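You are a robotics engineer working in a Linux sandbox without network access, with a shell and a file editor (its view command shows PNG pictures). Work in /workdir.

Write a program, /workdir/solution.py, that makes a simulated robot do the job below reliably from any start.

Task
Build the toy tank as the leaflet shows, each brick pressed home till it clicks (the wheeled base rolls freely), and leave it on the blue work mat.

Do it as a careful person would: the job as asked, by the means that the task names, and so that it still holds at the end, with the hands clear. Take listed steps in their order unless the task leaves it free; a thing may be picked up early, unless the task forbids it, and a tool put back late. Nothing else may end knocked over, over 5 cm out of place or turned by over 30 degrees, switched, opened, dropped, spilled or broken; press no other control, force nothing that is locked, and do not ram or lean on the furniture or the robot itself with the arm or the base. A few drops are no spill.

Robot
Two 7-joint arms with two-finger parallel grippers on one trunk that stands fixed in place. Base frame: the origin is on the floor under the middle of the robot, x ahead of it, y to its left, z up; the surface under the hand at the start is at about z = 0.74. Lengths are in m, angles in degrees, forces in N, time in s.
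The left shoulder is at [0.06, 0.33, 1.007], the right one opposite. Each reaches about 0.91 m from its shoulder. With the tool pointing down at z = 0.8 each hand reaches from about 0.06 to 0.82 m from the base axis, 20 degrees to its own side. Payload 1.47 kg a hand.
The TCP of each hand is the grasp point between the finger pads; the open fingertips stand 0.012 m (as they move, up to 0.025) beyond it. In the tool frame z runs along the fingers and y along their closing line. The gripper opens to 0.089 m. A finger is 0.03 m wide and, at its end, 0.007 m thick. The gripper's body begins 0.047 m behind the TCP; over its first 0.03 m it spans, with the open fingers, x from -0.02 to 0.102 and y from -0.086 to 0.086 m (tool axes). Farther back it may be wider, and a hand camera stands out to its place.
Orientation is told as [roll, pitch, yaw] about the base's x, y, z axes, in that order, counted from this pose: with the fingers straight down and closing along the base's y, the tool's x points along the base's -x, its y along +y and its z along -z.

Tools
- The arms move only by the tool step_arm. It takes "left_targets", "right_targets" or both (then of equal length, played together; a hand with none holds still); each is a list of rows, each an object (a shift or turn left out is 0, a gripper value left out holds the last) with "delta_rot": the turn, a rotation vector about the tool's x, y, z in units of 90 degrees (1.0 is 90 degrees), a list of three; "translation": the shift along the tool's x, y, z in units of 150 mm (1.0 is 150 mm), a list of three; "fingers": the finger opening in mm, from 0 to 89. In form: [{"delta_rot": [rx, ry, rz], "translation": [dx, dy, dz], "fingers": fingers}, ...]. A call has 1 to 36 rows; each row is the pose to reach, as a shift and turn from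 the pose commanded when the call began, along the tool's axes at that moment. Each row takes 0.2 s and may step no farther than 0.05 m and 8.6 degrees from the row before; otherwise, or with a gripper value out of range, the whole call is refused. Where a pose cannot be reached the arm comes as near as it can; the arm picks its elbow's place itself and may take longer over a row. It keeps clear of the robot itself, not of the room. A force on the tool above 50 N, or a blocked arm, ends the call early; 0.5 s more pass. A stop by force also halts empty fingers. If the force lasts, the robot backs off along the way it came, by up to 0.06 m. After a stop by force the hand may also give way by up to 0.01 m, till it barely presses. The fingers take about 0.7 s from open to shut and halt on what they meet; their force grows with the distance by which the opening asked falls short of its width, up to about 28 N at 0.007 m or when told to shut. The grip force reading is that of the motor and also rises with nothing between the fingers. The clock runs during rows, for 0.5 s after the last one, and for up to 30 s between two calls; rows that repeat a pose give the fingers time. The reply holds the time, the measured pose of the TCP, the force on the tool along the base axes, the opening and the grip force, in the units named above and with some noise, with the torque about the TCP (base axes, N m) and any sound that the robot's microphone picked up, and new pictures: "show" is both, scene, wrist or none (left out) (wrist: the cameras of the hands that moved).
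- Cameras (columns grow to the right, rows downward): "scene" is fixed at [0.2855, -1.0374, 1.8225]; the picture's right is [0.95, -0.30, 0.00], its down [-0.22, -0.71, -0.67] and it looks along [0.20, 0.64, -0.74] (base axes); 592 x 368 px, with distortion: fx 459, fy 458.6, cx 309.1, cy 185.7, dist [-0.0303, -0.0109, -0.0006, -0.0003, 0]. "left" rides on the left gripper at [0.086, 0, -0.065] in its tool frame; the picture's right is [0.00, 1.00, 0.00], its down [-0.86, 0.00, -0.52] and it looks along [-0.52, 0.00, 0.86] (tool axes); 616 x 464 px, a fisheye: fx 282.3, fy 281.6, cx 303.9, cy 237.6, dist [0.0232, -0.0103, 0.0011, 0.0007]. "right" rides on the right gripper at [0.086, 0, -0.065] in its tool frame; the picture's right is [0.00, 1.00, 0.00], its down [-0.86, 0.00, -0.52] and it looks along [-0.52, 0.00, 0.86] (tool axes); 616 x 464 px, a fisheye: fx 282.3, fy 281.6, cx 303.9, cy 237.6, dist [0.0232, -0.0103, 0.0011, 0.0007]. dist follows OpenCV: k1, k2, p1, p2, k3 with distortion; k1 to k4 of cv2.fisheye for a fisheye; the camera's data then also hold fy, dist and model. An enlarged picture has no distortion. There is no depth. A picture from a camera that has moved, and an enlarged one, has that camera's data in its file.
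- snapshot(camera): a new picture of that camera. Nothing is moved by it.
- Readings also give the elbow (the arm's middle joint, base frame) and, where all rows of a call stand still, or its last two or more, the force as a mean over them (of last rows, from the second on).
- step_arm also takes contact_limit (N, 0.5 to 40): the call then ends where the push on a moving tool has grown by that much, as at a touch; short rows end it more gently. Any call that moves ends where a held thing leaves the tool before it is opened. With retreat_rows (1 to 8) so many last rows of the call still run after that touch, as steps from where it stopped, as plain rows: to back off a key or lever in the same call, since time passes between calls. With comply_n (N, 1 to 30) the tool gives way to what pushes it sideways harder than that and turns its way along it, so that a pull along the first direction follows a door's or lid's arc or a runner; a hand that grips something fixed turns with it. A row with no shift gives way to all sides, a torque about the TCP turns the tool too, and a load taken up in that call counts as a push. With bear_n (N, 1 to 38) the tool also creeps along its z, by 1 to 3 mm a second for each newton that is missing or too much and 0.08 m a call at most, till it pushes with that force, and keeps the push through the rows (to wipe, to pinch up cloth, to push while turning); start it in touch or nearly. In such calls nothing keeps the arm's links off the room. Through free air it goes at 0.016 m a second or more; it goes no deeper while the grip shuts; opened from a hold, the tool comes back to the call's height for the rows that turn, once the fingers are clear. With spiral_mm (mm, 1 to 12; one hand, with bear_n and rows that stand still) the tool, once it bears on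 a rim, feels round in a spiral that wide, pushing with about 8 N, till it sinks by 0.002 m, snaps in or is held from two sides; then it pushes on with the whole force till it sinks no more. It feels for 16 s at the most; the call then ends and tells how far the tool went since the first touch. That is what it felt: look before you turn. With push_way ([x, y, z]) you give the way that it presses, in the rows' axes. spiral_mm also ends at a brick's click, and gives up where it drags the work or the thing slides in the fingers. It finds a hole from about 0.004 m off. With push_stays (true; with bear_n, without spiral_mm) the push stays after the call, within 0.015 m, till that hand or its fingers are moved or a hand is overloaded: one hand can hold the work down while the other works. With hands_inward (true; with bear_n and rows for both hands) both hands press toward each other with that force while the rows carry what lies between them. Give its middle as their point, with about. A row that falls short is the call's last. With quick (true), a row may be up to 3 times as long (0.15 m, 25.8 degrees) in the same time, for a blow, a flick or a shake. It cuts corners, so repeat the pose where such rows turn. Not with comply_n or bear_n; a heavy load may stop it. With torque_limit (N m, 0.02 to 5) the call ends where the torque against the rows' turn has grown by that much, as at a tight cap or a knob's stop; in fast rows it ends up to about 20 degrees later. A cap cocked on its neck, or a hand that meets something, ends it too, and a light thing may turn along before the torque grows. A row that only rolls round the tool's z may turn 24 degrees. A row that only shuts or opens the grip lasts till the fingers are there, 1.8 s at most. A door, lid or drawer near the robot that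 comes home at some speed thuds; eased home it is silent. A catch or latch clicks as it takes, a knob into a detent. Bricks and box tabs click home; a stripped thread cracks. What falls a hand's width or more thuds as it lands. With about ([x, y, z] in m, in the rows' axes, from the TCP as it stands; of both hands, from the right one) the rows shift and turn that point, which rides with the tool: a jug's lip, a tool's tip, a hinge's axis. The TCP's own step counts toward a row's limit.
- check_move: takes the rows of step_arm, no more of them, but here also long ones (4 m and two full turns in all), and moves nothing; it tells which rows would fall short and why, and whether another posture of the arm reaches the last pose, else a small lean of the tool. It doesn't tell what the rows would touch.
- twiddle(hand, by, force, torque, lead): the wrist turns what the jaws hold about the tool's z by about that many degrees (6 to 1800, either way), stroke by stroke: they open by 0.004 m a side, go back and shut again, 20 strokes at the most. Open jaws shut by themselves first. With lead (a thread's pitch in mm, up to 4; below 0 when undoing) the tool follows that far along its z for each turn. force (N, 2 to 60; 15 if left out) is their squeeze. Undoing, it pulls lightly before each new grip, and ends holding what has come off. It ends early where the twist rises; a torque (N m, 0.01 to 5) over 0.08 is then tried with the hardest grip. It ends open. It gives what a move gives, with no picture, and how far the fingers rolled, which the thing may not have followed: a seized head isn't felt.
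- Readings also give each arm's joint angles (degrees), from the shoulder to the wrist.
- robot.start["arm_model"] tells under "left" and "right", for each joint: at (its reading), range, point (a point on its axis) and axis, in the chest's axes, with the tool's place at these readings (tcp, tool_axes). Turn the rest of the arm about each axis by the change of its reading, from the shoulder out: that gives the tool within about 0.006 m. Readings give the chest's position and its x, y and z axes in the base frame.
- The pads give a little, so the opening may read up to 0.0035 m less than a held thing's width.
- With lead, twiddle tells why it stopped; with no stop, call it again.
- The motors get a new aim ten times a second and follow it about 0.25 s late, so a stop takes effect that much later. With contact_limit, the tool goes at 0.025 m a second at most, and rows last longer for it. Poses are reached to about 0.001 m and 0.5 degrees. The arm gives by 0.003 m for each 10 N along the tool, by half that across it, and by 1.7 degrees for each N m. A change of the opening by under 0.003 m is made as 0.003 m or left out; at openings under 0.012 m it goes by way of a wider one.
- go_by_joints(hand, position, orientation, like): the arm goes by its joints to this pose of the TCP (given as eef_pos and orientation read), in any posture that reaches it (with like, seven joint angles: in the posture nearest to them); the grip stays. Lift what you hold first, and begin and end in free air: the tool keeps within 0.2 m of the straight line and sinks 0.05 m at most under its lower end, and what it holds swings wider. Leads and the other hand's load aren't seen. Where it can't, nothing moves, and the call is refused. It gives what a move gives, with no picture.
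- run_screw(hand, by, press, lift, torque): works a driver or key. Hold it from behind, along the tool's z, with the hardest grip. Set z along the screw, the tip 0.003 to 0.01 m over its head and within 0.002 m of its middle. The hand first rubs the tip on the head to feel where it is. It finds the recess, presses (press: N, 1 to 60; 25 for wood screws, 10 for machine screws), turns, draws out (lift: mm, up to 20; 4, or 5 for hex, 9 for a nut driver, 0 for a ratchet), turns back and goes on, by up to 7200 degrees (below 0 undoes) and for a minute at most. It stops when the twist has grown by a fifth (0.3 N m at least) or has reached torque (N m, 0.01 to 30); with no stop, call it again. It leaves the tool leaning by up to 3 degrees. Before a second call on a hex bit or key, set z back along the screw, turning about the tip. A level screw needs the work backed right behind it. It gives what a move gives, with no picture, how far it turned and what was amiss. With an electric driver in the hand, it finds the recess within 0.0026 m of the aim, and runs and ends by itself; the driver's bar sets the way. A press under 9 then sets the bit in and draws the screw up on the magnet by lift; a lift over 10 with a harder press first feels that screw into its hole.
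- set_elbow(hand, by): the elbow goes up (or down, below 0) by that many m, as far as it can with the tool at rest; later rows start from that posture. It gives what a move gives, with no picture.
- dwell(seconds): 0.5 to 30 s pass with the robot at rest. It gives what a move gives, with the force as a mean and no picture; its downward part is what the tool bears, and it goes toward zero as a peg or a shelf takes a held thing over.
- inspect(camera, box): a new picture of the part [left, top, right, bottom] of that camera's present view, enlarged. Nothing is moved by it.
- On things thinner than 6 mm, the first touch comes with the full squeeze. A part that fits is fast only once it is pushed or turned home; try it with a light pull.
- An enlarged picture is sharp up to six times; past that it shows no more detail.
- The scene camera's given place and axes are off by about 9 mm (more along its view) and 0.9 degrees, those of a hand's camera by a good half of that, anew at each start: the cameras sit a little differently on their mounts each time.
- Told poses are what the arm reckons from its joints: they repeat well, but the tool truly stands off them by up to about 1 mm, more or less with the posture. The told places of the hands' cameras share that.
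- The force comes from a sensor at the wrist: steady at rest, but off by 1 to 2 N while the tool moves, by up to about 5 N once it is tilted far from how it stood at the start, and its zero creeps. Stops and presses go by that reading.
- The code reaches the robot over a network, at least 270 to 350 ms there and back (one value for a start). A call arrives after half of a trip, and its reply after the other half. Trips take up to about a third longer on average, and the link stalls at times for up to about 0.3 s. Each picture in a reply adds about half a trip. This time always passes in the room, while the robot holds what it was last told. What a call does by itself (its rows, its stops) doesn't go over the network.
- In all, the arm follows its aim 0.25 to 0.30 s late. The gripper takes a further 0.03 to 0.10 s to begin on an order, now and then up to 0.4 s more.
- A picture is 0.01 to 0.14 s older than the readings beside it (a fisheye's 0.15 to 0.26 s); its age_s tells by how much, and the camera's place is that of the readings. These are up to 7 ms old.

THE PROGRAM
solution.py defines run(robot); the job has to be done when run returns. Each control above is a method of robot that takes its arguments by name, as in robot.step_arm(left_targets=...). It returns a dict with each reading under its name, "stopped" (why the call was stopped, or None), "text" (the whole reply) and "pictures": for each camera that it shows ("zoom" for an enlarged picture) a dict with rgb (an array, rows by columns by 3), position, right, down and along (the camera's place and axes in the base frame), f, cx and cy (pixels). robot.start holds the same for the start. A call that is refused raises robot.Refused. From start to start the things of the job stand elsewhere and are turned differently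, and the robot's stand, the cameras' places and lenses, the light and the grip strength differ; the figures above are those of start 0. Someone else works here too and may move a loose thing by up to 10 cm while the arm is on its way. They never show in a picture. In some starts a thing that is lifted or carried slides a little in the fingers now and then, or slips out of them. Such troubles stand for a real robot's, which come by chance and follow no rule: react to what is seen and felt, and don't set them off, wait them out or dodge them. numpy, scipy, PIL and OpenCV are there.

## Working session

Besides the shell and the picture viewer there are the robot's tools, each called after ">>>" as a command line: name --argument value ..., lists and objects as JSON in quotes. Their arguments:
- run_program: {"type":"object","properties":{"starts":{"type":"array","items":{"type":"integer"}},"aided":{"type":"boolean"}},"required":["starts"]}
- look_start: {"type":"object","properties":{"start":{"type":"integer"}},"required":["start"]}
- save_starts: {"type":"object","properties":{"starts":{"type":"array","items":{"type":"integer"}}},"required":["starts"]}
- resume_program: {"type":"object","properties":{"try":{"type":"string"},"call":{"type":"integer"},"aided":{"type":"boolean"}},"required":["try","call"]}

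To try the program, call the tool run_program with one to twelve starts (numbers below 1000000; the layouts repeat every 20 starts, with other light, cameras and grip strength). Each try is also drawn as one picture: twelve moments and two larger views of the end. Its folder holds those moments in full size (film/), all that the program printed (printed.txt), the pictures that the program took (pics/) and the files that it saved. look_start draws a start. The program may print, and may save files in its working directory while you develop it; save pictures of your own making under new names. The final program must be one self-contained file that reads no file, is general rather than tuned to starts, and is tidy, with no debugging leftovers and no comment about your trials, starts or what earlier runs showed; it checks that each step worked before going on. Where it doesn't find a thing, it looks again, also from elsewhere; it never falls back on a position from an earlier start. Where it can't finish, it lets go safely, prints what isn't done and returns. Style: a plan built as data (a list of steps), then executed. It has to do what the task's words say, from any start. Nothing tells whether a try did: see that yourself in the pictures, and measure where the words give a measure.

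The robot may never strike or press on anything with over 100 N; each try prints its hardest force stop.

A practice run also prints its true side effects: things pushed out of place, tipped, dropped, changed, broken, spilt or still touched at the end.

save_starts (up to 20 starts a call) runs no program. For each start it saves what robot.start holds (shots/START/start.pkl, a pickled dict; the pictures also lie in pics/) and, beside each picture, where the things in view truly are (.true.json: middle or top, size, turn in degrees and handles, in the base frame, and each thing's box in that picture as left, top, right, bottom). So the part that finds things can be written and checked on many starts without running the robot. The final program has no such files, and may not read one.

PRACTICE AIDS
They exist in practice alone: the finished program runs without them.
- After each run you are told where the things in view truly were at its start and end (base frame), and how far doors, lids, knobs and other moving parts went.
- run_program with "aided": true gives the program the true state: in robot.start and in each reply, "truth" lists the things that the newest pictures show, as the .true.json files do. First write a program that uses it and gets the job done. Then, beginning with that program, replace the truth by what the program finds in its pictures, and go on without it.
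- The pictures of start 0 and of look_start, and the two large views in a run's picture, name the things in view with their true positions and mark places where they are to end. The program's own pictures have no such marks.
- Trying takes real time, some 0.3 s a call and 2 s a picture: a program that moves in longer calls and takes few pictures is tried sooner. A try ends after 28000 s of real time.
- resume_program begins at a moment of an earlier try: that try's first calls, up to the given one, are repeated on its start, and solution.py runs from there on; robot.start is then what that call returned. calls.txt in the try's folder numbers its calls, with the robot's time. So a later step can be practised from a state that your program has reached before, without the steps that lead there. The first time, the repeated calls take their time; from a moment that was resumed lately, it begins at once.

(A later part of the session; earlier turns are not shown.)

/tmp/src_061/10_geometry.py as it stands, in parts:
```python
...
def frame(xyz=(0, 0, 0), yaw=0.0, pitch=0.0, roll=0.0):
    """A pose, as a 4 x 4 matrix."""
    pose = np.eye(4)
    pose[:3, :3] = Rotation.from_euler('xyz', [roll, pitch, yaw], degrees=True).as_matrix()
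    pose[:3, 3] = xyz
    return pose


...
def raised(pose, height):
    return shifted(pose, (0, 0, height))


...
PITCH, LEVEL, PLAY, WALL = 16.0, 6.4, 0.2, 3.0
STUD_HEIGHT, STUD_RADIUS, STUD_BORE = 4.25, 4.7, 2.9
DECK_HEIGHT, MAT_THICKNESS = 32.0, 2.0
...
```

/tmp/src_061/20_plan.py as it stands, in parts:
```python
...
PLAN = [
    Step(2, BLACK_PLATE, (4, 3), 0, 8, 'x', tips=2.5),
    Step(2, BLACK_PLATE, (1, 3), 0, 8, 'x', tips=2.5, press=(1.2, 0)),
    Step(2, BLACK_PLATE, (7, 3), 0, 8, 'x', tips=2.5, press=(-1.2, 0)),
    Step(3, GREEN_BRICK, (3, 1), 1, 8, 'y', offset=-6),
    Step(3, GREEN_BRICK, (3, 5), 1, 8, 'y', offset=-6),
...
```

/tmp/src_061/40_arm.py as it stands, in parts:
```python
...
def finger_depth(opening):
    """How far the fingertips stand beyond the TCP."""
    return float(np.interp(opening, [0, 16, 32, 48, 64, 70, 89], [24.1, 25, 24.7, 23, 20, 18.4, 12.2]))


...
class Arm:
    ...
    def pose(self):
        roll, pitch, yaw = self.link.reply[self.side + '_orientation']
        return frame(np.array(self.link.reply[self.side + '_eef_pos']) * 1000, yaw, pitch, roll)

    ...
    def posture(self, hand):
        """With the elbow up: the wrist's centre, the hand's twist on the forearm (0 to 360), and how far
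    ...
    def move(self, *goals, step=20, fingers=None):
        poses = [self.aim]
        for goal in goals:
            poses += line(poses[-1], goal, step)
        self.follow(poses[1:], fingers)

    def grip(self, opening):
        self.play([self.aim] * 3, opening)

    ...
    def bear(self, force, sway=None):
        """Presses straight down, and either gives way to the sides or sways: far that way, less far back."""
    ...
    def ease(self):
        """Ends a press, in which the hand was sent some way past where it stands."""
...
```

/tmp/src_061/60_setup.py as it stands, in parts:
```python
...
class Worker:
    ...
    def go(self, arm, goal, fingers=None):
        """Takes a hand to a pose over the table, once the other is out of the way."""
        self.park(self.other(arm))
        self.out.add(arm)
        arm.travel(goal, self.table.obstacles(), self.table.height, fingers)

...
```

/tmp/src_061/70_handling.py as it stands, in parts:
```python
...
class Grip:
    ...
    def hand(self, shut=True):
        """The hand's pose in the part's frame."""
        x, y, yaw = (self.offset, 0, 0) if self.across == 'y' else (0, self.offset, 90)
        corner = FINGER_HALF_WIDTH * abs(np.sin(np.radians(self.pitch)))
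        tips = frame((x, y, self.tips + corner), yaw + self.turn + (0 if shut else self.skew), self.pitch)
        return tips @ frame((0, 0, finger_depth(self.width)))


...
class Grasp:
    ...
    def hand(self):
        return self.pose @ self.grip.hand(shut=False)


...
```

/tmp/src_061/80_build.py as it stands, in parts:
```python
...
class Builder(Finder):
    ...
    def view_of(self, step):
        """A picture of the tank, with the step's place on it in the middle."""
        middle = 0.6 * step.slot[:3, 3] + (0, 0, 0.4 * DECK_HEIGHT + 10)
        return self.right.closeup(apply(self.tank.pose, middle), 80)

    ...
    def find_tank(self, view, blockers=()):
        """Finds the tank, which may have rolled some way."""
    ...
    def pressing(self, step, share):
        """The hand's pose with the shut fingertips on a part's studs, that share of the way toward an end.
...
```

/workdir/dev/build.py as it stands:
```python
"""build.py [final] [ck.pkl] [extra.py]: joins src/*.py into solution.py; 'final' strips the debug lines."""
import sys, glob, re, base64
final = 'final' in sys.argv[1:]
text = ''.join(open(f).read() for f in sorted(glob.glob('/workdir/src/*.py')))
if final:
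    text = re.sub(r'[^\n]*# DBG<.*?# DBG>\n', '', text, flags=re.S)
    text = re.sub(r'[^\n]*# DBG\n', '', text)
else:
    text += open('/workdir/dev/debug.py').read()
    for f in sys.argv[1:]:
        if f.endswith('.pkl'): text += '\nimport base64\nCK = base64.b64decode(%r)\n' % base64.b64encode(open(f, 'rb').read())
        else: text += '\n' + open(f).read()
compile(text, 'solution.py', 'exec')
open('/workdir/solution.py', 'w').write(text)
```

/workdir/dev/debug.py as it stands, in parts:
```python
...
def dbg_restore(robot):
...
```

View /tmp/m.png

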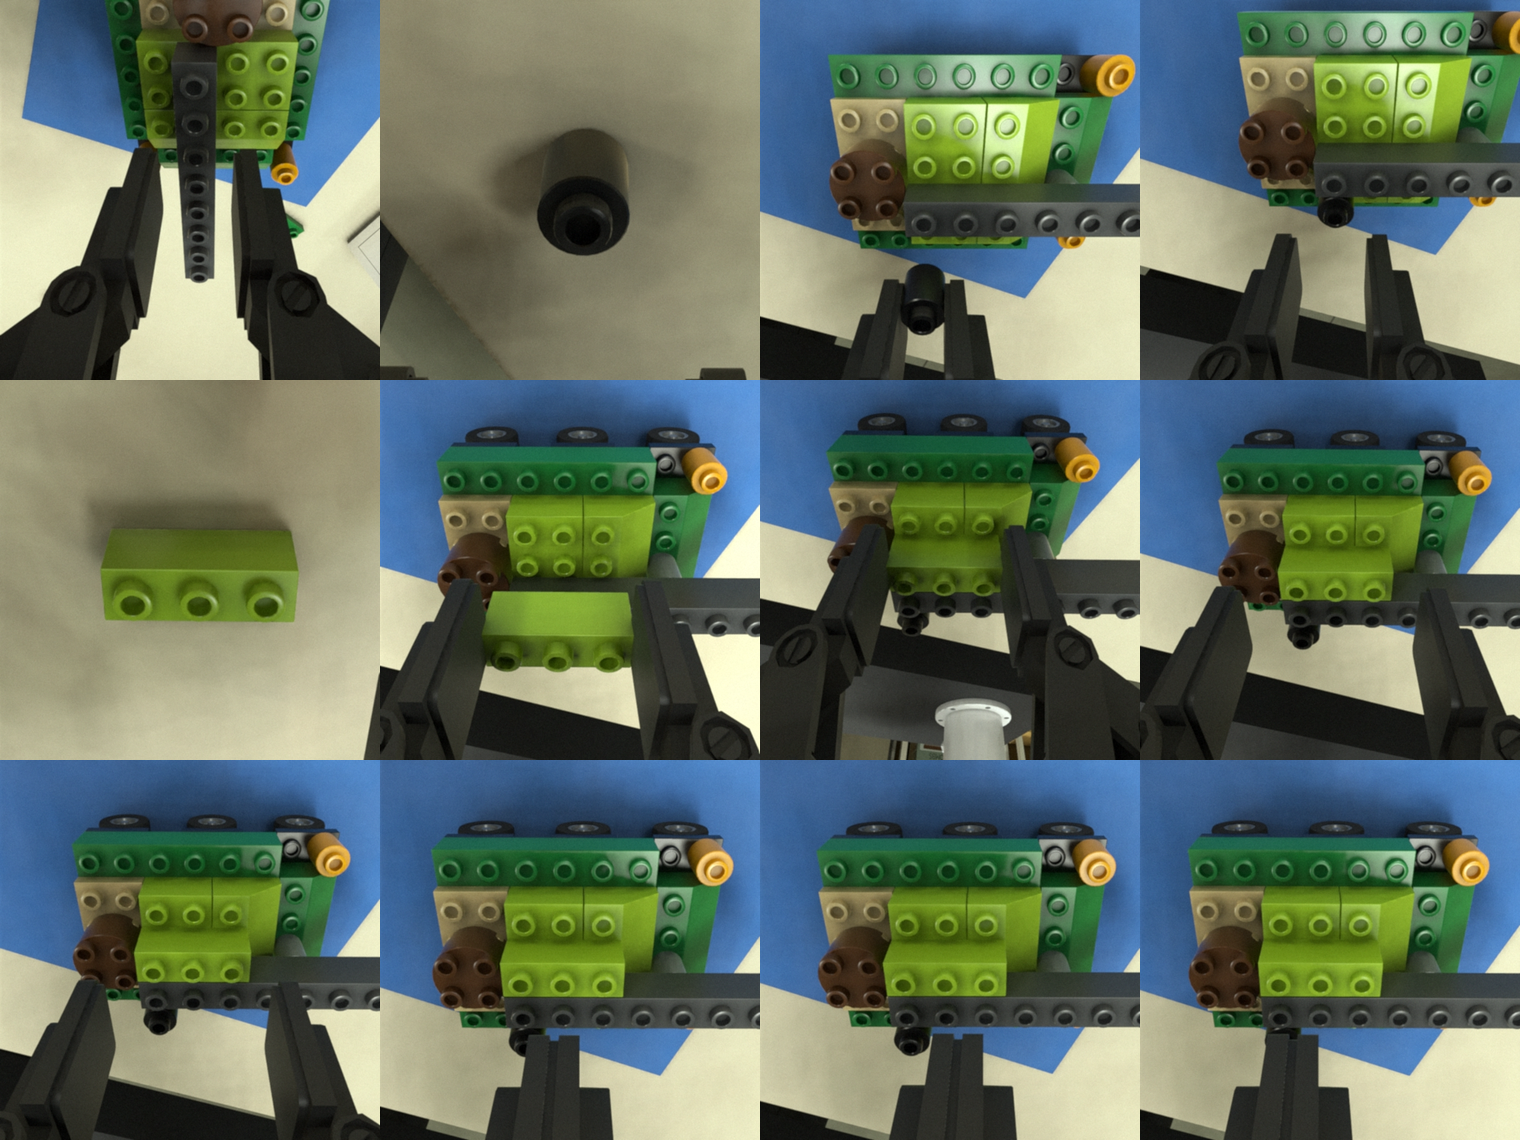

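```bash
cd /workdir && cat > solution.py <<'EOF'
def run(robot):
    s = robot.start
    print(s.get('time'), s.get('right_eef_pos'), s.get('right_contact_force'), [r for r in s['text'].splitlines() if r.startswith('heard') or 'stopped' in r])
EOF
```

```text
(no output)
```

>>> resume_program --try "062_start128" --call 659

```text
start 128: the program ran to its end; ended at 1220 s after 0 calls; force stops 0; side effects: show tank is still touched; picture: runs/064_start128/film.png
truly, at the start (base frame, m): blue work mat top [0.5, -0.1, 0.742], turned -90.0 degrees; dark grey wheeled base middle [0.651, -0.411, 0.758], turned -26.0 degrees; black two-by-six building plate middle [0.617, 0.111, 0.745], turned 67.0 degrees; black two-by-six building plate middle [0.37, 0.051, 0.745], turned -118.0 degrees; black two-by-six building plate middle [0.332, -0.233, 0.745], turned -145.0 degrees; green two-by-six brick middle [0.453, 0.184, 0.752], turned -8.0 degrees; green two-by-six brick middle [0.5, 0.104, 0.752], turned -19.0 degrees; yellow round brick middle [0.287, 0.136, 0.752], turned -134.0 degrees; yellow round brick middle [0.453, -0.419, 0.752], turned -137.0 degrees; green two-by-four sloped brick middle [0.32, -0.093, 0.752], turned -110.0 degrees; beige two-by-four building plate middle [0.531, -0.535, 0.745], turned -128.0 degrees; grey round brick middle [0.477, 0.311, 0.752], turned -32.0 degrees; light green two-by-four sloped brick middle [0.512, -0.309, 0.752], turned 111.0 degrees; light green two-by-four brick middle [0.388, 0.398, 0.752], turned -110.0 degrees; brown round brick middle [0.4, -0.333, 0.752], turned 124.0 degrees; dark grey one-by-eight brick middle [0.373, -0.535, 0.752], turned -102.0 degrees
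truly, at the end (base frame, m): blue work mat top [0.5, -0.1, 0.742], turned -90.0 degrees; dark grey wheeled base middle [0.488, -0.126, 0.76], turned -67.0 degrees; black two-by-six building plate middle [0.507, -0.17, 0.779], turned 22.0 degrees; black two-by-six building plate middle [0.47, -0.082, 0.779], turned -157.0 degrees; black two-by-six building plate middle [0.488, -0.126, 0.779], turned -157.0 degrees; green two-by-six brick middle [0.512, -0.099, 0.792], turned 113.0 degrees; green two-by-six brick middle [0.453, -0.123, 0.792], turned 113.0 degrees; yellow round brick middle [0.547, -0.162, 0.792], turned -171.0 degrees; yellow round brick middle [0.473, -0.193, 0.792], turned -85.0 degrees; green two-by-four sloped brick middle [0.507, -0.17, 0.792], turned -67.0 degrees; beige two-by-four building plate middle [0.47, -0.082, 0.805], turned -157.0 degrees; grey round brick middle [0.496, -0.166, 0.811], turned -54.0 degrees; light green two-by-four sloped brick middle [0.494, -0.141, 0.811], turned -68.0 degrees; light green two-by-four brick middle [0.482, -0.111, 0.811], turned 23.0 degrees; brown round brick middle [0.47, -0.082, 0.818], turned -157.0 degrees; dark grey one-by-eight brick middle [0.493, -0.159, 0.83], turned 112.0 degrees
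1219.8 [0.5027, -0.1112, 0.8544] [-0.2, -1.7, 7.7] []
```

>>> resume_program --try "062_start128" --call 660

```text
start 128: the program ran to its end; ended at 1222 s after 0 calls; force stops 0; side effects: show tank is still touched; picture: runs/065_start128/film.png
truly, at the start (base frame, m): blue work mat top [0.5, -0.1, 0.742], turned -90.0 degrees; dark grey wheeled base middle [0.651, -0.411, 0.758], turned -26.0 degrees; black two-by-six building plate middle [0.617, 0.111, 0.745], turned 67.0 degrees; black two-by-six building plate middle [0.37, 0.051, 0.745], turned -118.0 degrees; black two-by-six building plate middle [0.332, -0.233, 0.745], turned -145.0 degrees; green two-by-six brick middle [0.453, 0.184, 0.752], turned -8.0 degrees; green two-by-six brick middle [0.5, 0.104, 0.752], turned -19.0 degrees; yellow round brick middle [0.287, 0.136, 0.752], turned -134.0 degrees; yellow round brick middle [0.453, -0.419, 0.752], turned -137.0 degrees; green two-by-four sloped brick middle [0.32, -0.093, 0.752], turned -110.0 degrees; beige two-by-four building plate middle [0.531, -0.535, 0.745], turned -128.0 degrees; grey round brick middle [0.477, 0.311, 0.752], turned -32.0 degrees; light green two-by-four sloped brick middle [0.512, -0.309, 0.752], turned 111.0 degrees; light green two-by-four brick middle [0.388, 0.398, 0.752], turned -110.0 degrees; brown round brick middle [0.4, -0.333, 0.752], turned 124.0 degrees; dark grey one-by-eight brick middle [0.373, -0.535, 0.752], turned -102.0 degrees
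truly, at the end (base frame, m): blue work mat top [0.5, -0.1, 0.742], turned -90.0 degrees; dark grey wheeled base middle [0.488, -0.126, 0.76], turned -67.0 degrees; black two-by-six building plate middle [0.507, -0.17, 0.779], turned 22.0 degrees; black two-by-six building plate middle [0.47, -0.082, 0.779], turned -157.0 degrees; black two-by-six building plate middle [0.488, -0.126, 0.779], turned -158.0 degrees; green two-by-six brick middle [0.512, -0.099, 0.792], turned 113.0 degrees; green two-by-six brick middle [0.453, -0.123, 0.792], turned 113.0 degrees; yellow round brick middle [0.547, -0.162, 0.792], turned -171.0 degrees; yellow round brick middle [0.473, -0.193, 0.792], turned -85.0 degrees; green two-by-four sloped brick middle [0.507, -0.17, 0.792], turned -67.0 degrees; beige two-by-four building plate middle [0.47, -0.082, 0.805], turned -157.0 degrees; grey round brick middle [0.496, -0.166, 0.811], turned -54.0 degrees; light green two-by-four sloped brick middle [0.495, -0.141, 0.811], turned -68.0 degrees; light green two-by-four brick middle [0.482, -0.111, 0.811], turned 23.0 degrees; brown round brick middle [0.47, -0.082, 0.818], turned -157.0 degrees; dark grey one-by-eight brick middle [0.493, -0.159, 0.83], turned 112.0 degrees
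1221.7 [0.5026, -0.1111, 0.8544] [-0.3, -1.8, 11.8] []
```

>>> resume_program --try "062_start128" --call 658

```text
start 128: the program ran to its end; ended at 1218 s after 0 calls; force stops 0; side effects: show tank is still touched; picture: runs/066_start128/film.png
truly, at the start (base frame, m): blue work mat top [0.5, -0.1, 0.742], turned -90.0 degrees; dark grey wheeled base middle [0.651, -0.411, 0.758], turned -26.0 degrees; black two-by-six building plate middle [0.617, 0.111, 0.745], turned 67.0 degrees; black two-by-six building plate middle [0.37, 0.051, 0.745], turned -118.0 degrees; black two-by-six building plate middle [0.332, -0.233, 0.745], turned -145.0 degrees; green two-by-six brick middle [0.453, 0.184, 0.752], turned -8.0 degrees; green two-by-six brick middle [0.5, 0.104, 0.752], turned -19.0 degrees; yellow round brick middle [0.287, 0.136, 0.752], turned -134.0 degrees; yellow round brick middle [0.453, -0.419, 0.752], turned -137.0 degrees; green two-by-four sloped brick middle [0.32, -0.093, 0.752], turned -110.0 degrees; beige two-by-four building plate middle [0.531, -0.535, 0.745], turned -128.0 degrees; grey round brick middle [0.477, 0.311, 0.752], turned -32.0 degrees; light green two-by-four sloped brick middle [0.512, -0.309, 0.752], turned 111.0 degrees; light green two-by-four brick middle [0.388, 0.398, 0.752], turned -110.0 degrees; brown round brick middle [0.4, -0.333, 0.752], turned 124.0 degrees; dark grey one-by-eight brick middle [0.373, -0.535, 0.752], turned -102.0 degrees
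truly, at the end (base frame, m): blue work mat top [0.5, -0.1, 0.742], turned -90.0 degrees; dark grey wheeled base middle [0.488, -0.126, 0.76], turned -67.0 degrees; black two-by-six building plate middle [0.507, -0.17, 0.779], turned 22.0 degrees; black two-by-six building plate middle [0.47, -0.082, 0.779], turned -157.0 degrees; black two-by-six building plate middle [0.488, -0.126, 0.779], turned -157.0 degrees; green two-by-six brick middle [0.512, -0.099, 0.792], turned 113.0 degrees; green two-by-six brick middle [0.453, -0.123, 0.792], turned 113.0 degrees; yellow round brick middle [0.547, -0.162, 0.792], turned -171.0 degrees; yellow round brick middle [0.473, -0.193, 0.792], turned -85.0 degrees; green two-by-four sloped brick middle [0.507, -0.17, 0.792], turned -67.0 degrees; beige two-by-four building plate middle [0.47, -0.082, 0.805], turned -157.0 degrees; grey round brick middle [0.496, -0.166, 0.811], turned -54.0 degrees; light green two-by-four sloped brick middle [0.494, -0.141, 0.811], turned -68.0 degrees; light green two-by-four brick middle [0.482, -0.111, 0.811], turned 23.0 degrees; brown round brick middle [0.47, -0.082, 0.818], turned -157.0 degrees; dark grey one-by-eight brick middle [0.493, -0.159, 0.83], turned 112.0 degrees
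1218.0 [0.5029, -0.1109, 0.857] [0.5, -1.4, 4.0] []
```

>>> resume_program --try "062_start128" --call 657

```text
start 128: the program ran to its end; ended at 1213 s after 0 calls; force stops 0; side effects: show tank is still touched; picture: runs/067_start128/film.png
truly, at the start (base frame, m): blue work mat top [0.5, -0.1, 0.742], turned -90.0 degrees; dark grey wheeled base middle [0.651, -0.411, 0.758], turned -26.0 degrees; black two-by-six building plate middle [0.617, 0.111, 0.745], turned 67.0 degrees; black two-by-six building plate middle [0.37, 0.051, 0.745], turned -118.0 degrees; black two-by-six building plate middle [0.332, -0.233, 0.745], turned -145.0 degrees; green two-by-six brick middle [0.453, 0.184, 0.752], turned -8.0 degrees; green two-by-six brick middle [0.5, 0.104, 0.752], turned -19.0 degrees; yellow round brick middle [0.287, 0.136, 0.752], turned -134.0 degrees; yellow round brick middle [0.453, -0.419, 0.752], turned -137.0 degrees; green two-by-four sloped brick middle [0.32, -0.093, 0.752], turned -110.0 degrees; beige two-by-four building plate middle [0.531, -0.535, 0.745], turned -128.0 degrees; grey round brick middle [0.477, 0.311, 0.752], turned -32.0 degrees; light green two-by-four sloped brick middle [0.512, -0.309, 0.752], turned 111.0 degrees; light green two-by-four brick middle [0.388, 0.398, 0.752], turned -110.0 degrees; brown round brick middle [0.4, -0.333, 0.752], turned 124.0 degrees; dark grey one-by-eight brick middle [0.373, -0.535, 0.752], turned -102.0 degrees
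truly, at the end (base frame, m): blue work mat top [0.5, -0.1, 0.742], turned -90.0 degrees; dark grey wheeled base middle [0.488, -0.127, 0.76], turned -67.0 degrees; black two-by-six building plate middle [0.507, -0.171, 0.779], turned 23.0 degrees; black two-by-six building plate middle [0.47, -0.082, 0.779], turned -157.0 degrees; black two-by-six building plate middle [0.488, -0.127, 0.779], turned -157.0 degrees; green two-by-six brick middle [0.512, -0.099, 0.792], turned 113.0 degrees; green two-by-six brick middle [0.453, -0.124, 0.792], turned 113.0 degrees; yellow round brick middle [0.547, -0.163, 0.792], turned -171.0 degrees; yellow round brick middle [0.473, -0.194, 0.792], turned -85.0 degrees; green two-by-four sloped brick middle [0.507, -0.171, 0.792], turned -67.0 degrees; beige two-by-four building plate middle [0.47, -0.082, 0.805], turned -157.0 degrees; grey round brick middle [0.496, -0.167, 0.811], turned -54.0 degrees; light green two-by-four sloped brick middle [0.495, -0.141, 0.811], turned -68.0 degrees; light green two-by-four brick middle [0.482, -0.112, 0.811], turned 23.0 degrees; brown round brick middle [0.47, -0.082, 0.818], turned -157.0 degrees; dark grey one-by-eight brick middle [0.493, -0.159, 0.83], turned 112.0 degrees
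1213.1 [0.5029, -0.1115, 0.8571] [-0.8, -2.3, 5.0] []
```

>>> resume_program --try "062_start128" --call 671

```text
start 128: the program ran to its end; ended at 1239 s after 0 calls; force stops 0; side effects: show tank is still touched; picture: runs/068_start128/film.png
truly, at the start (base frame, m): blue work mat top [0.5, -0.1, 0.742], turned -90.0 degrees; dark grey wheeled base middle [0.651, -0.411, 0.758], turned -26.0 degrees; black two-by-six building plate middle [0.617, 0.111, 0.745], turned 67.0 degrees; black two-by-six building plate middle [0.37, 0.051, 0.745], turned -118.0 degrees; black two-by-six building plate middle [0.332, -0.233, 0.745], turned -145.0 degrees; green two-by-six brick middle [0.453, 0.184, 0.752], turned -8.0 degrees; green two-by-six brick middle [0.5, 0.104, 0.752], turned -19.0 degrees; yellow round brick middle [0.287, 0.136, 0.752], turned -134.0 degrees; yellow round brick middle [0.453, -0.419, 0.752], turned -137.0 degrees; green two-by-four sloped brick middle [0.32, -0.093, 0.752], turned -110.0 degrees; beige two-by-four building plate middle [0.531, -0.535, 0.745], turned -128.0 degrees; grey round brick middle [0.477, 0.311, 0.752], turned -32.0 degrees; light green two-by-four sloped brick middle [0.512, -0.309, 0.752], turned 111.0 degrees; light green two-by-four brick middle [0.388, 0.398, 0.752], turned -110.0 degrees; brown round brick middle [0.4, -0.333, 0.752], turned 124.0 degrees; dark grey one-by-eight brick middle [0.373, -0.535, 0.752], turned -102.0 degrees
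truly, at the end (base frame, m): blue work mat top [0.5, -0.1, 0.742], turned -90.0 degrees; dark grey wheeled base middle [0.488, -0.126, 0.76], turned -68.0 degrees; black two-by-six building plate middle [0.507, -0.17, 0.779], turned 22.0 degrees; black two-by-six building plate middle [0.47, -0.081, 0.779], turned -158.0 degrees; black two-by-six building plate middle [0.488, -0.126, 0.779], turned -158.0 degrees; green two-by-six brick middle [0.512, -0.099, 0.792], turned 112.0 degrees; green two-by-six brick middle [0.453, -0.123, 0.792], turned 112.0 degrees; yellow round brick middle [0.547, -0.162, 0.792], turned -171.0 degrees; yellow round brick middle [0.473, -0.193, 0.792], turned -85.0 degrees; green two-by-four sloped brick middle [0.507, -0.17, 0.792], turned -68.0 degrees; beige two-by-four building plate middle [0.47, -0.081, 0.805], turned -158.0 degrees; grey round brick middle [0.496, -0.166, 0.811], turned -54.0 degrees; light green two-by-four sloped brick middle [0.494, -0.14, 0.811], turned -68.0 degrees; light green two-by-four brick middle [0.482, -0.111, 0.811], turned 23.0 degrees; brown round brick middle [0.47, -0.081, 0.818], turned -158.0 degrees; dark grey one-by-eight brick middle [0.493, -0.158, 0.83], turned 112.0 degrees
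1239.2 [0.502, -0.1112, 0.867] [-0.1, -1.9, 10.4] ['heard: click']
```

>>> resume_program --try "062_start128" --call 672

```text
start 128: the program ran to its end; ended at 1241 s after 0 calls; force stops 0; side effects: show tank is still touched; picture: runs/069_start128/film.png
truly, at the start (base frame, m): blue work mat top [0.5, -0.1, 0.742], turned -90.0 degrees; dark grey wheeled base middle [0.651, -0.411, 0.758], turned -26.0 degrees; black two-by-six building plate middle [0.617, 0.111, 0.745], turned 67.0 degrees; black two-by-six building plate middle [0.37, 0.051, 0.745], turned -118.0 degrees; black two-by-six building plate middle [0.332, -0.233, 0.745], turned -145.0 degrees; green two-by-six brick middle [0.453, 0.184, 0.752], turned -8.0 degrees; green two-by-six brick middle [0.5, 0.104, 0.752], turned -19.0 degrees; yellow round brick middle [0.287, 0.136, 0.752], turned -134.0 degrees; yellow round brick middle [0.453, -0.419, 0.752], turned -137.0 degrees; green two-by-four sloped brick middle [0.32, -0.093, 0.752], turned -110.0 degrees; beige two-by-four building plate middle [0.531, -0.535, 0.745], turned -128.0 degrees; grey round brick middle [0.477, 0.311, 0.752], turned -32.0 degrees; light green two-by-four sloped brick middle [0.512, -0.309, 0.752], turned 111.0 degrees; light green two-by-four brick middle [0.388, 0.398, 0.752], turned -110.0 degrees; brown round brick middle [0.4, -0.333, 0.752], turned 124.0 degrees; dark grey one-by-eight brick middle [0.373, -0.535, 0.752], turned -102.0 degrees
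truly, at the end (base frame, m): blue work mat top [0.5, -0.1, 0.742], turned -90.0 degrees; dark grey wheeled base middle [0.488, -0.125, 0.76], turned -68.0 degrees; black two-by-six building plate middle [0.507, -0.17, 0.779], turned 22.0 degrees; black two-by-six building plate middle [0.47, -0.081, 0.779], turned -158.0 degrees; black two-by-six building plate middle [0.488, -0.125, 0.779], turned -158.0 degrees; green two-by-six brick middle [0.512, -0.098, 0.792], turned 112.0 degrees; green two-by-six brick middle [0.453, -0.123, 0.792], turned 112.0 degrees; yellow round brick middle [0.547, -0.162, 0.792], turned -171.0 degrees; yellow round brick middle [0.473, -0.192, 0.792], turned -85.0 degrees; green two-by-four sloped brick middle [0.507, -0.17, 0.792], turned -68.0 degrees; beige two-by-four building plate middle [0.47, -0.081, 0.805], turned -158.0 degrees; grey round brick middle [0.496, -0.165, 0.811], turned -54.0 degrees; light green two-by-four sloped brick middle [0.494, -0.14, 0.811], turned -68.0 degrees; light green two-by-four brick middle [0.482, -0.11, 0.811], turned 23.0 degrees; brown round brick middle [0.47, -0.081, 0.818], turned -158.0 degrees; dark grey one-by-eight brick middle [0.493, -0.158, 0.83], turned 112.0 degrees
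1241.1 [0.5017, -0.111, 0.8668] [-0.5, -1.6, 19.3] []
```

```bash
cd /workdir; grep -h -A22 "STEP 15" runs/063_start128/log.txt | grep -v "guess\|colour\|elbow\|  load" | cut -c1-140 | head -30
```

```text
[1220|1085] STEP 15 light green 1x3 brick
[1220|1085] fetch light green 1x3 brick [360.93 178.88] 0 63.60 7.03
[1228|1089]   close look light green 1x3 brick [-1.63  2.34 -0.22  0.02  0.04 -0.38] 0.85
[1234|1092]   reply right stopped in row 14 (right hand): the force on the tool changed by as much as was asked; the commanded pose now lies
[1234|1092]   table touch True 0.18 [ 1.6 -1.4  0.5]
[1237|1094]   gripped 47.50 47.60 24.60 [-0.09  0.01 -0.29 -0.1  -0.1   0.07]
[1245|1099] CHECKPOINT h15 call 680
[1245|1101]   tank [-0.06  0.17 -0.51  0.    0.    0.12] 0.84
[1248|1104]     lower [ 0.28  2.18 21.28 -0.31  0.12 -0.02] [ 1.6 -1.1 -0.5]
[1250|1106]     lower [-0.04  1.56 13.28 -0.31  0.12 -0.02] [ 1.9 -0.9 -0.4]
[1252|1107]     lower [ 0.32  1.62  7.23 -0.01 -0.38 -0.02] [ 1.6 -1.1 -0.2]
[1253|1108]     lined [-0.19  0.35  6.17  0.39 -0.08 -0.02] [ 1.5 -1.1 -0.5]
[1255|1112]     bear 4.00 [-0.49  0.05  5.1   0.19  0.22 -0.11] [-1.73  1.    3.3 ] 0
[1260|1117]     bear 4.00 [-0.26  0.05  5.1   0.19  0.22 -0.11] [-1.38  1.04  4.  ] 0
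[1262|1120]     bear 9.80 [-0.35 -0.12  4.96 -0.21  0.42 -0.11] [-1.6   1.27  8.2 ] 0
[1264|1123]     bear 14.00 [-0.34 -0.04  3.71 -0.51  0.62 -0.11] [-1.77  1.81 12.7 ] 0
[1267|1127]   eased [-0.38  0.    4.1   0.19  0.22 -0.01] [-1.61 -0.3   2.2 ]
[1267|1129]   tank [-0.22 -0.46 -0.63  0.    0.   -0.17] 0.83
```

>>> resume_program --try "062_start128" --call 661

```text
start 128: the program ran to its end; ended at 1224 s after 0 calls; force stops 0; side effects: show tank is still touched; picture: runs/070_start128/film.png
truly, at the start (base frame, m): blue work mat top [0.5, -0.1, 0.742], turned -90.0 degrees; dark grey wheeled base middle [0.651, -0.411, 0.758], turned -26.0 degrees; black two-by-six building plate middle [0.617, 0.111, 0.745], turned 67.0 degrees; black two-by-six building plate middle [0.37, 0.051, 0.745], turned -118.0 degrees; black two-by-six building plate middle [0.332, -0.233, 0.745], turned -145.0 degrees; green two-by-six brick middle [0.453, 0.184, 0.752], turned -8.0 degrees; green two-by-six brick middle [0.5, 0.104, 0.752], turned -19.0 degrees; yellow round brick middle [0.287, 0.136, 0.752], turned -134.0 degrees; yellow round brick middle [0.453, -0.419, 0.752], turned -137.0 degrees; green two-by-four sloped brick middle [0.32, -0.093, 0.752], turned -110.0 degrees; beige two-by-four building plate middle [0.531, -0.535, 0.745], turned -128.0 degrees; grey round brick middle [0.477, 0.311, 0.752], turned -32.0 degrees; light green two-by-four sloped brick middle [0.512, -0.309, 0.752], turned 111.0 degrees; light green two-by-four brick middle [0.388, 0.398, 0.752], turned -110.0 degrees; brown round brick middle [0.4, -0.333, 0.752], turned 124.0 degrees; dark grey one-by-eight brick middle [0.373, -0.535, 0.752],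 turned -102.0 degrees
truly, at the end (base frame, m): blue work mat top [0.5, -0.1, 0.742], turned -90.0 degrees; dark grey wheeled base middle [0.488, -0.126, 0.76], turned -67.0 degrees; black two-by-six building plate middle [0.507, -0.17, 0.779], turned 22.0 degrees; black two-by-six building plate middle [0.47, -0.081, 0.779], turned -157.0 degrees; black two-by-six building plate middle [0.488, -0.126, 0.779], turned -158.0 degrees; green two-by-six brick middle [0.512, -0.099, 0.792], turned 113.0 degrees; green two-by-six brick middle [0.453, -0.123, 0.792], turned 113.0 degrees; yellow round brick middle [0.547, -0.162, 0.792], turned -171.0 degrees; yellow round brick middle [0.473, -0.193, 0.792], turned -85.0 degrees; green two-by-four sloped brick middle [0.507, -0.17, 0.792], turned -67.0 degrees; beige two-by-four building plate middle [0.47, -0.081, 0.805], turned -157.0 degrees; grey round brick middle [0.496, -0.166, 0.811], turned -54.0 degrees; light green two-by-four sloped brick middle [0.494, -0.14, 0.811], turned -68.0 degrees; light green two-by-four brick middle [0.482, -0.111, 0.811], turned 23.0 degrees; brown round brick middle [0.47, -0.081, 0.818], turned -157.0 degrees; dark grey one-by-eight brick middle [0.493, -0.158, 0.831], turned 112.0 degrees
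1223.4 [0.5026, -0.1108, 0.8544] [-0.6, -2.0, 6.0] ['heard: pop']
```

>>> resume_program --try "062_start128" --call 664

```text
start 128: the program ran to its end; ended at 1228 s after 0 calls; force stops 0; side effects: none; picture: runs/071_start128/film.png
truly, at the start (base frame, m): blue work mat top [0.5, -0.1, 0.742], turned -90.0 degrees; dark grey wheeled base middle [0.651, -0.411, 0.758], turned -26.0 degrees; black two-by-six building plate middle [0.617, 0.111, 0.745], turned 67.0 degrees; black two-by-six building plate middle [0.37, 0.051, 0.745], turned -118.0 degrees; black two-by-six building plate middle [0.332, -0.233, 0.745], turned -145.0 degrees; green two-by-six brick middle [0.453, 0.184, 0.752], turned -8.0 degrees; green two-by-six brick middle [0.5, 0.104, 0.752], turned -19.0 degrees; yellow round brick middle [0.287, 0.136, 0.752], turned -134.0 degrees; yellow round brick middle [0.453, -0.419, 0.752], turned -137.0 degrees; green two-by-four sloped brick middle [0.32, -0.093, 0.752], turned -110.0 degrees; beige two-by-four building plate middle [0.531, -0.535, 0.745], turned -128.0 degrees; grey round brick middle [0.477, 0.311, 0.752], turned -32.0 degrees; light green two-by-four sloped brick middle [0.512, -0.309, 0.752], turned 111.0 degrees; light green two-by-four brick middle [0.388, 0.398, 0.752], turned -110.0 degrees; brown round brick middle [0.4, -0.333, 0.752], turned 124.0 degrees; dark grey one-by-eight brick middle [0.373, -0.535, 0.752], turned -102.0 degrees
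truly, at the end (base frame, m): blue work mat top [0.5, -0.1, 0.742], turned -90.0 degrees; dark grey wheeled base middle [0.488, -0.126, 0.76], turned -68.0 degrees; black two-by-six building plate middle [0.507, -0.17, 0.779], turned 22.0 degrees; black two-by-six building plate middle [0.47, -0.082, 0.779], turned -158.0 degrees; black two-by-six building plate middle [0.488, -0.126, 0.779], turned -158.0 degrees; green two-by-six brick middle [0.512, -0.099, 0.792], turned 112.0 degrees; green two-by-six brick middle [0.453, -0.123, 0.792], turned 112.0 degrees; yellow round brick middle [0.547, -0.162, 0.792], turned -171.0 degrees; yellow round brick middle [0.473, -0.193, 0.792], turned -85.0 degrees; green two-by-four sloped brick middle [0.507, -0.17, 0.792], turned -68.0 degrees; beige two-by-four building plate middle [0.47, -0.082, 0.805], turned -158.0 degrees; grey round brick middle [0.496, -0.166, 0.811], turned -54.0 degrees; light green two-by-four sloped brick middle [0.495, -0.141, 0.811], turned -68.0 degrees; light green two-by-four brick middle [0.482, -0.111, 0.811], turned 23.0 degrees; brown round brick middle [0.47, -0.082, 0.818], turned -157.0 degrees; dark grey one-by-eight brick middle [0.493, -0.159, 0.83], turned 112.0 degrees
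1228.2 [0.5032, -0.1109, 0.8546] [1.5, -1.0, -0.7] []
```

```bash
cd /workdir; grep -H -B6 -A2 "pop" runs/0[3-6]*/log.txt | grep "pop" | cut -c1-170 | head -30
```

```text
runs/034_start29/log.txt:[1156|1217]   reply right heard: pop, click
runs/035_start31/log.txt:[848|794]   reply right heard: pop
runs/046_start47/log.txt:[1228|1175]   reply right heard: pop
runs/046_start47/log.txt:[1307|1249]   reply right heard: click, pop, click
runs/046_start53/log.txt:[1217|1241]   reply right heard: pop
runs/046_start53/log.txt:[1233|1258]   reply right heard: pop
runs/051_start56/log.txt:[0|36] rock 1407.50 [551.1 -63.3 868.3] [-2.6, -2.0, -154.1] [0.4, 1.7, 5.1] ['heard: pop']
runs/051_start56/log.txt:[0|39] rock 1409.60 [549.9 -60.1 868.1] [2.9, -1.7, -154.3] [0.4, 1.7, 5.5] ['heard: click, pop, pop']
runs/051_start56/log.txt:[0|46] rock 1413.70 [549.4 -63.1 867.8] [0.2, 1.1, -154.0] [0.0, 1.7, 4.6] ['heard: pop']
runs/051_start56/log.txt:[0|49] rock 1415.70 [552.5 -60.9 868.5] [0.4, -4.9, -154.1] [0.6, 1.9, 5.9] ['heard: click, pop']
runs/051_start56/log.txt:[0|56] lever 1419.80 [546.4 -64.4 867. ] [0.1, 5.8, -154.0] [-1.9, 0.8, 5.1] ['heard: pop']
runs/051_start56/log.txt:[0|60] lever 1421.90 [542.2 -66.6 865.7] [0.1, 13.8, -154.3] [-1.6, 1.0, 4.2] ['heard: pop']
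runs/053_start53/log.txt:[1387|1062]   reply right heard: pop, click
runs/055_start69/log.txt:[1216|1241]   reply right heard: pop
runs/055_start72/log.txt:[1415|1438]   reply right heard: pop, click
runs/056_start69/log.txt:[1534|959]   reply right heard: pop, pop
runs/056_start69/log.txt:[1538|964]   reply right heard: pop, pop
runs/056_start69/log.txt:[1542|970]   reply right heard: click, pop, pop
runs/056_start69/log.txt:[1548|978]   reply right heard: pop
```

```bash
cd /workdir && for r in 034_start29 035_start31 046_start47 046_start53 053_start53 055_start69 055_start72; do echo "== $r"; awk '/STEP/{s=$0} /heard: .*pop/{print s; print p2; print p1; print $0; c=3; next} c>0&&!/load|tank|guess/{print; c--} {if($0!~/load|tank |guess/){p2=p1;p1=$0}}' runs/$r/log.txt | sed 's/^\[\([0-9]*\)|[0-9]*\]/\1/; s/  */ /g' | cut -c1-110; done
```

```text
== 034_start29
1119 STEP 12 brown round brick
1149 lined [ 0.2 -0. 6.55 0.1 -0.02 -0.07] [-0.8 0.6 0.5]
1151 bear 4.00 [ 0.03 0.01 3.26 0.1 -0.12 -0.17] [-0.62 -2.32 4.4 ] 0
1156 reply right heard: pop, click
1156 bear 4.00 [-0.49 -0.24 3.15 -0.2 0.08 -0.06] [-0.83 -0.19 3.1 ] 1
1157 eased [ 0.18 -0.3 3.15 -0.2 0.08 -0.06] [-0.76 0.48 1. ]
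1161 check [-0. 0. 3.19 -0.14 -0.07 -0. ] 0.90
== 035_start31
802 STEP 10 light green slope
843 bear 11.90 [ 0.01 0.33 1.92 0.18 -0.03 -0.2 ] [ 0.34 -3.57 10.6 ] 0
845 bear 17.00 [-0.13 0.28 0.21 -0.02 0.07 -0.1 ] [ 0.39 -2.75 15. ] 0
848 reply right heard: pop
848 eased [ 0.31 0.31 0.21 -0.12 0.07 -0.1 ] [ 0.18 -1.74 1.1 ]
848 seen [-0.18 0.1 0.26 -0.13 0.44 0.03]
853 check [-0. 0. 0.35 -0.22 0.1 0. ] 0.92
== 046_start47
1188 STEP 13 dark grey 1x8 brick
1223 bear 11.90 [ 0.52 -0.33 -0.07 -0.08 -0.07 0.26] [-0.32 -4.39 10.3 ] 1
1226 eased [ 0.69 1.14 0.68 -0.28 -0.17 0.06] [-0.56 -2.25 0.9 ]
1228 reply right heard: pop
1230 check [ 0. -0. 0.42 0.67 -0.08 0. ] 0.89
1230 CHECKPOINT 14 call 627
1230 STEP 14 black round brick
1270 STEP 15 light green 1x3 brick
1300 lined [ 0.34 -0.39 6.33 0.07 -0.03 -0. ] [-0.2 0.5 0.1]
1302 bear 4.00 [ 0.28 -0.32 2.74 -0.03 -0.03 -0. ] [-0.41 -2.42 5.2 ] 0
1307 reply right heard: click, pop, click
1307 bear 4.00 [ 0.54 -0.27 2.66 -0.13 -0.03 -0. ] [-0.35 -0.08 2.6 ] 2
1308 eased [ 0.54 -0.27 2.66 -0.13 -0.03 -0. ] [-0.32 0.55 0.4 ]
1312 check [-0. 0. 2.95 -0.57 -0.38 0. ] 0.85
== 046_start53
1204 STEP 16 green 2x3 plate
1214 reply right stopped in row 11 (right hand): the force on the tool changed by as much as was asked; the co
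1214 table touch True 0.18 [-0.4 -0.2 0.5]
1217 reply right heard: pop
1217 gripped 31.60 31.60 27.50 [-0.38 0.03 -0.45 -0.2 0.1 0.16]
1223 CHECKPOINT h16 call 657
1226 lower [-0.29 -0.44 21.66 -0.3 -0.15 -0.23] [-0.4 -0.3 -0.4]
1204 STEP 16 green 2x3 plate
1230 lower [ 0.14 -0.19 7.26 -0.2 -0.15 0.27] [-0.4 -0.2 -0.3]
1231 lined [ 0.05 -0.04 6.5 0.1 0.25 -0.23] [-0.5 -0.4 -0.6]
1233 reply right heard: pop
1233 bear 4.00 [-0.3 0.46 4.79 0.4 0.14 -0.23] [ 0.43 -1.67 4.2 ] 0
1238 reply right heard: click
1238 bear 4.00 [ 0.16 0.78 4.69 0.3 0.14 -0.23] [ 0.08 -0.35 3.7 ] 1
== 053_start53

1373 firm up black round brick 0
1385 push 4 [-0.49 -0.35 -0.12 0. 0. 0.07] [ 0.09 -2.28 3.6 ] 0
1387 reply right heard: pop, click
1387 push 12 [-0.58 -0.32 -0.42 -0. 0.6 0.07] [-0.2 -2.49 10.7 ] 0
1388 push 20 [-0.35 -0.83 -0.42 0.1 1.2 0.07] [ 0.11 -3.36 18. ] 0
1390 push 26 [-0.36 -0.29 -0.92 0.1 1.6 0.07] [-0.03 -4.27 25.4 ] 0
== 055_start69
1176 STEP 13 dark grey 1x8 brick
1209 bear 4.00 [ 0.43 -0.39 3.02 -0.01 -0.15 -0.31] [-0.09 -0.76 3.9 ] 0
1214 bear 4.00 [ 0.34 -0.34 2.82 -0.01 -0.15 -0.31] [-0.1 -0.17 3.2 ] 0
1216 reply right heard: pop
1216 bear 11.90 [ 0.74 -0.35 0.22 0.19 -0.15 -0.31] [-0.11 -1.79 8.4 ] 0
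1218 reply right heard: click
1218 bear 17.00 [ 0.62 -0.26 0.16 0.49 -0.45 -0.31] [-0.12 -1.2 14.7 ] 0
== 055_start72
1379 STEP 13 dark grey 1x8 brick
1408 lined [ 0.26 0.01 8.61 0.32 -0.15 0.32] [-0.5 -0.7 0.9]
1410 bear 4.00 [ 0.36 0.29 4.51 0.32 -0.15 0.32] [ 0.5 -0.38 1.6 ] 0
1415 reply right heard: pop, click
1415 bear 4.00 [ 0.5 -0.14 3.42 -0.09 0.25 0.31] [ 0.47 -0.16 1.8 ] 0
1417 bear 11.90 [ 0.46 -0.13 0.91 0.11 0.25 0.31] [ 0.53 -2.82 8.8 ] 0
1419 reply right heard: click
```

```bash
cd /workdir && grep -n "def dbg_restore" -A22 dev/debug.py | cut -c1-160; ls runs/063_start128/ck*.pkl | tr '\n' ' '; cat > dev/t_128.py <<'EOF'
def run(robot):
    w, n = dbg_restore(robot)
    arm = w.right; arm.aim = arm.pose; arm.load = None; arm.opening
    w.tank.pose = frame((488, -126, 742.2), -67.8); w.table.things = [w.tank]; w.table.site.pose = w.tank.pose
    w.out = {arm}
    arm.move(raised(arm.aim, 40))
    w.find_tank(w.view_of(PLAN[15]))
    def press(name, hand, forces=(4, 12, 20)):
        w.go(arm, raised(hand, 30), 0); arm.grip(0); arm.move(raised(hand, 6))
        out = []
        for f in forces:
            h = w.link.home; arm.bear(f); out.append((f, w.link.home - h, round(arm.pose[2, 3] - hand[2, 3], 1)))
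        h = w.link.home; arm.ease(); arm.move(raised(arm.aim, 8), step=2); arm.move(raised(hand, 45))
        print(name, out, 'ease', w.link.home - h)
    def at(x, y, level, yaw):
        hs = [w.tank.pose @ frame((x, y, DECK_HEIGHT + level * LEVEL + STUD_HEIGHT + finger_depth(0)), yaw + t) for t in (0, 180)]
        return min(hs, key=lambda h: abs(arm.posture(h)[1] - 180))
    press('drum', w.pressing(PLAN[12], -0.5))
    press('peg', w.pressing(PLAN[14], 0), (4, 12))
    press('barrel', at(30, -12, 10, 0))
    press('slope', at(16, 31.5, 7, 0))
    press('brick', at(-16, 31.5, 7, 0))
    press('bar', w.pressing(PLAN[15], 0))
EOF
python dev/build.py runs/063_start128/ck016.pkl dev/t_128.py
```

```text
44:def dbg_restore(robot):
45-    st = pickle.loads(CK); n = st['n']; K = {k.name: k for k in [BASE] + [s.kind for s in PLAN]}; K['tank'] = tank_after(PLAN[:max(n, 0)]); un = lambda p: p 
46-    w = Builder.__new__(Builder); w.link = Link(robot); w.out = set(); DBG['link'] = w.link; DBG['calls'] = st['calls']
47-    for side, d in st['arms'].items():
48-        a = Arm.__new__(Arm); a.neighbour = np.array([320., 480 * (-1 if side == 'left' else 1)]); a.shunned = []; a.__dict__.update(d); a.link = w.link; a.l
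49-        if d['out']: w.out.add(a)
50-    T = w.table = Table(); stock = T.stock; T.__dict__.update(st['table'])
51-    if 'loose' in st['table']: T.things = T.loose + ([('tank', T.tank[1])] if T.tank else []); del T.loose, T.tank
52-    T.things = [un(p) for p in T.things]; T.site = T.site and Thing(tank_after(PLAN), T.site[1])
53-    T.stock = stock if n < 0 else [K['tank']] + [s.kind for s in PLAN[n:]]
54-    w.tank = next((t for t in T.things if t.kind is K['tank']), None); w.placed = None; w.done = PLAN[:max(n, 0)]; w.link.home = max(n, 0); w.unheard = 0; T.
55-    if 'left_eef_pos' not in w.link.reply: w.link.call('dwell', seconds=0.5)
56-    return w, n
57-def dbg_hunt(table, kind, xy):
58-    pickle.dump(dict(table={**table.__dict__, 'things': [(t.kind.name, t.pose) for t in table.things], 'stock': len(table.stock), 'dropped': {}, 'site': None
runs/063_start128/ck112.pkl runs/063_start128/ck128.pkl runs/063_start128/ck149.pkl runs/063_start128/ck175.pkl runs/063_start128/ck184.pkl runs/063_start128/ck228.pkl runs/063_start128/ck277.pkl runs/063_start128/ck307.pkl runs/063_start128/ck316.pkl runs/063_start128/ck332.pkl runs/063_start128/ck343.pkl runs/063_start128/ck357.pkl runs/063_start128/ck388.pkl runs/063_start128/ck403.pkl runs/063_start128/ck414.pkl runs/063_start128/ck425.pkl runs/063_start128/ck436.pkl runs/063_start128/ck448.pkl runs/063_start128/ck478.pkl runs/063_start128/ck490.pkl runs/063_start128/ck501.pkl runs/063_start128/ck516.pkl runs/063_start128/ck526.pkl runs/063_start128/ck540.pkl runs/063_start128/ck570.pkl runs/063_start128/ck583.pkl runs/063_start128/ck593.pkl runs/063_start128/ck606.pkl runs/063_start128/ck618.pkl runs/063_start128/ck645.pkl runs/063_start128/ck657.pkl runs/063_start128/ck668.pkl runs/063_start128/ck680.pkl runs/063_start128/ck721.pkl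 runs/063_start128/ck730.pkl runs/063_start128/ck790.pkl runs/063_start128/ck801.pkl runs/063_start128/ck812.pkl runs/063_start128/ck823.pkl runs/063_start128/ck836.pkl Traceback (most recent call last):
  File "/workdir/dev/build.py", line 11, in <module>
    if f.endswith('.pkl'): text += '\nimport base64\nCK = base64.b64decode(%r)\n' % base64.b64encode(open(f, 'rb').read())
                                                                                                     ~~~~^^^^^^^^^
FileNotFoundError: [Errno 2] No such file or directory: 'runs/063_start128/ck016.pkl'
```

```bash
cd /workdir && grep "CHECKPOINT 16" runs/063_start128/log.txt; n=$(grep "CHECKPOINT 16" runs/063_start128/log.txt | awk '{print $NF}'); python dev/build.py runs/063_start128/ck$n.pkl dev/t_128.py && echo built
```

```text
[1317|1193] CHECKPOINT 16 call 721
built
```

>>> resume_program --try "062_start128" --call 664

```text
start 128: the program ran to its end; ended at 1355 s after 69 calls; force stops 0; side effects: none; picture: runs/072_start128/film.png
truly, at the start (base frame, m): blue work mat top [0.5, -0.1, 0.742], turned -90.0 degrees; dark grey wheeled base middle [0.651, -0.411, 0.758], turned -26.0 degrees; black two-by-six building plate middle [0.617, 0.111, 0.745], turned 67.0 degrees; black two-by-six building plate middle [0.37, 0.051, 0.745], turned -118.0 degrees; black two-by-six building plate middle [0.332, -0.233, 0.745], turned -145.0 degrees; green two-by-six brick middle [0.453, 0.184, 0.752], turned -8.0 degrees; green two-by-six brick middle [0.5, 0.104, 0.752], turned -19.0 degrees; yellow round brick middle [0.287, 0.136, 0.752], turned -134.0 degrees; yellow round brick middle [0.453, -0.419, 0.752], turned -137.0 degrees; green two-by-four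 sloped brick middle [0.32, -0.093, 0.752], turned -110.0 degrees; beige two-by-four building plate middle [0.531, -0.535, 0.745], turned -128.0 degrees; grey round brick middle [0.477, 0.311, 0.752], turned -32.0 degrees; light green two-by-four sloped brick middle [0.512, -0.309, 0.752], turned 111.0 degrees; light green two-by-four brick middle [0.388, 0.398, 0.752], turned -110.0 degrees; brown round brick middle [0.4, -0.333, 0.752], turned 124.0 degrees; dark grey one-by-eight brick middle [0.373, -0.535, 0.752], turned -102.0 degrees
truly, at the end (base frame, m): blue work mat top [0.5, -0.1, 0.742], turned -90.0 degrees; dark grey wheeled base middle [0.488, -0.124, 0.76], turned -68.0 degrees; black two-by-six building plate middle [0.506, -0.168, 0.779], turned 22.0 degrees; black two-by-six building plate middle [0.47, -0.079, 0.779], turned -158.0 degrees; black two-by-six building plate middle [0.488, -0.124, 0.779], turned -158.0 degrees; green two-by-six brick middle [0.512, -0.097, 0.792], turned 112.0 degrees; green two-by-six brick middle [0.452, -0.121, 0.792], turned 112.0 degrees; yellow round brick middle [0.546, -0.16, 0.792], turned -172.0 degrees; yellow round brick middle [0.472, -0.191, 0.792], turned -85.0 degrees; green two-by-four sloped brick middle [0.506, -0.168, 0.792], turned -68.0 degrees; beige two-by-four building plate middle [0.47, -0.079, 0.805], turned -158.0 degrees; grey round brick middle [0.496, -0.164, 0.811], turned -54.0 degrees; light green two-by-four sloped brick middle [0.494, -0.138, 0.811], turned -68.0 degrees; light green two-by-four brick middle [0.482, -0.109, 0.811], turned 22.0 degrees; brown round brick middle [0.47, -0.079, 0.818], turned -158.0 degrees; dark grey one-by-eight brick middle [0.493, -0.156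, 0.83], turned 112.0 degrees
drum [(4, 0, np.float64(-0.1)), (12, 0, np.float64(-0.1)), (20, 0, np.float64(-0.1))] ease 0
peg [(4, 0, np.float64(-0.2)), (12, 0, np.float64(-0.4))] ease 0
barrel [(4, 0, np.float64(-0.1)), (12, 0, np.float64(-0.2)), (20, 0, np.float64(-0.3))] ease 0
slope [(4, 0, np.float64(-0.2)), (12, 0, np.float64(-0.3)), (20, 0, np.float64(-0.6))] ease 0
brick [(4, 0, np.float64(-0.1)), (12, 0, np.float64(-0.1)), (20, 0, np.float64(-0.2))] ease 0
bar [(4, 0, np.float64(0.2)), (12, 1, np.float64(-0.1)), (20, 0, np.float64(-0.5))] ease 0
```

```bash
cd /workdir && python dev/build.py final && cmp solution.py /tmp/final_062.py && echo same
```

```text
same
```

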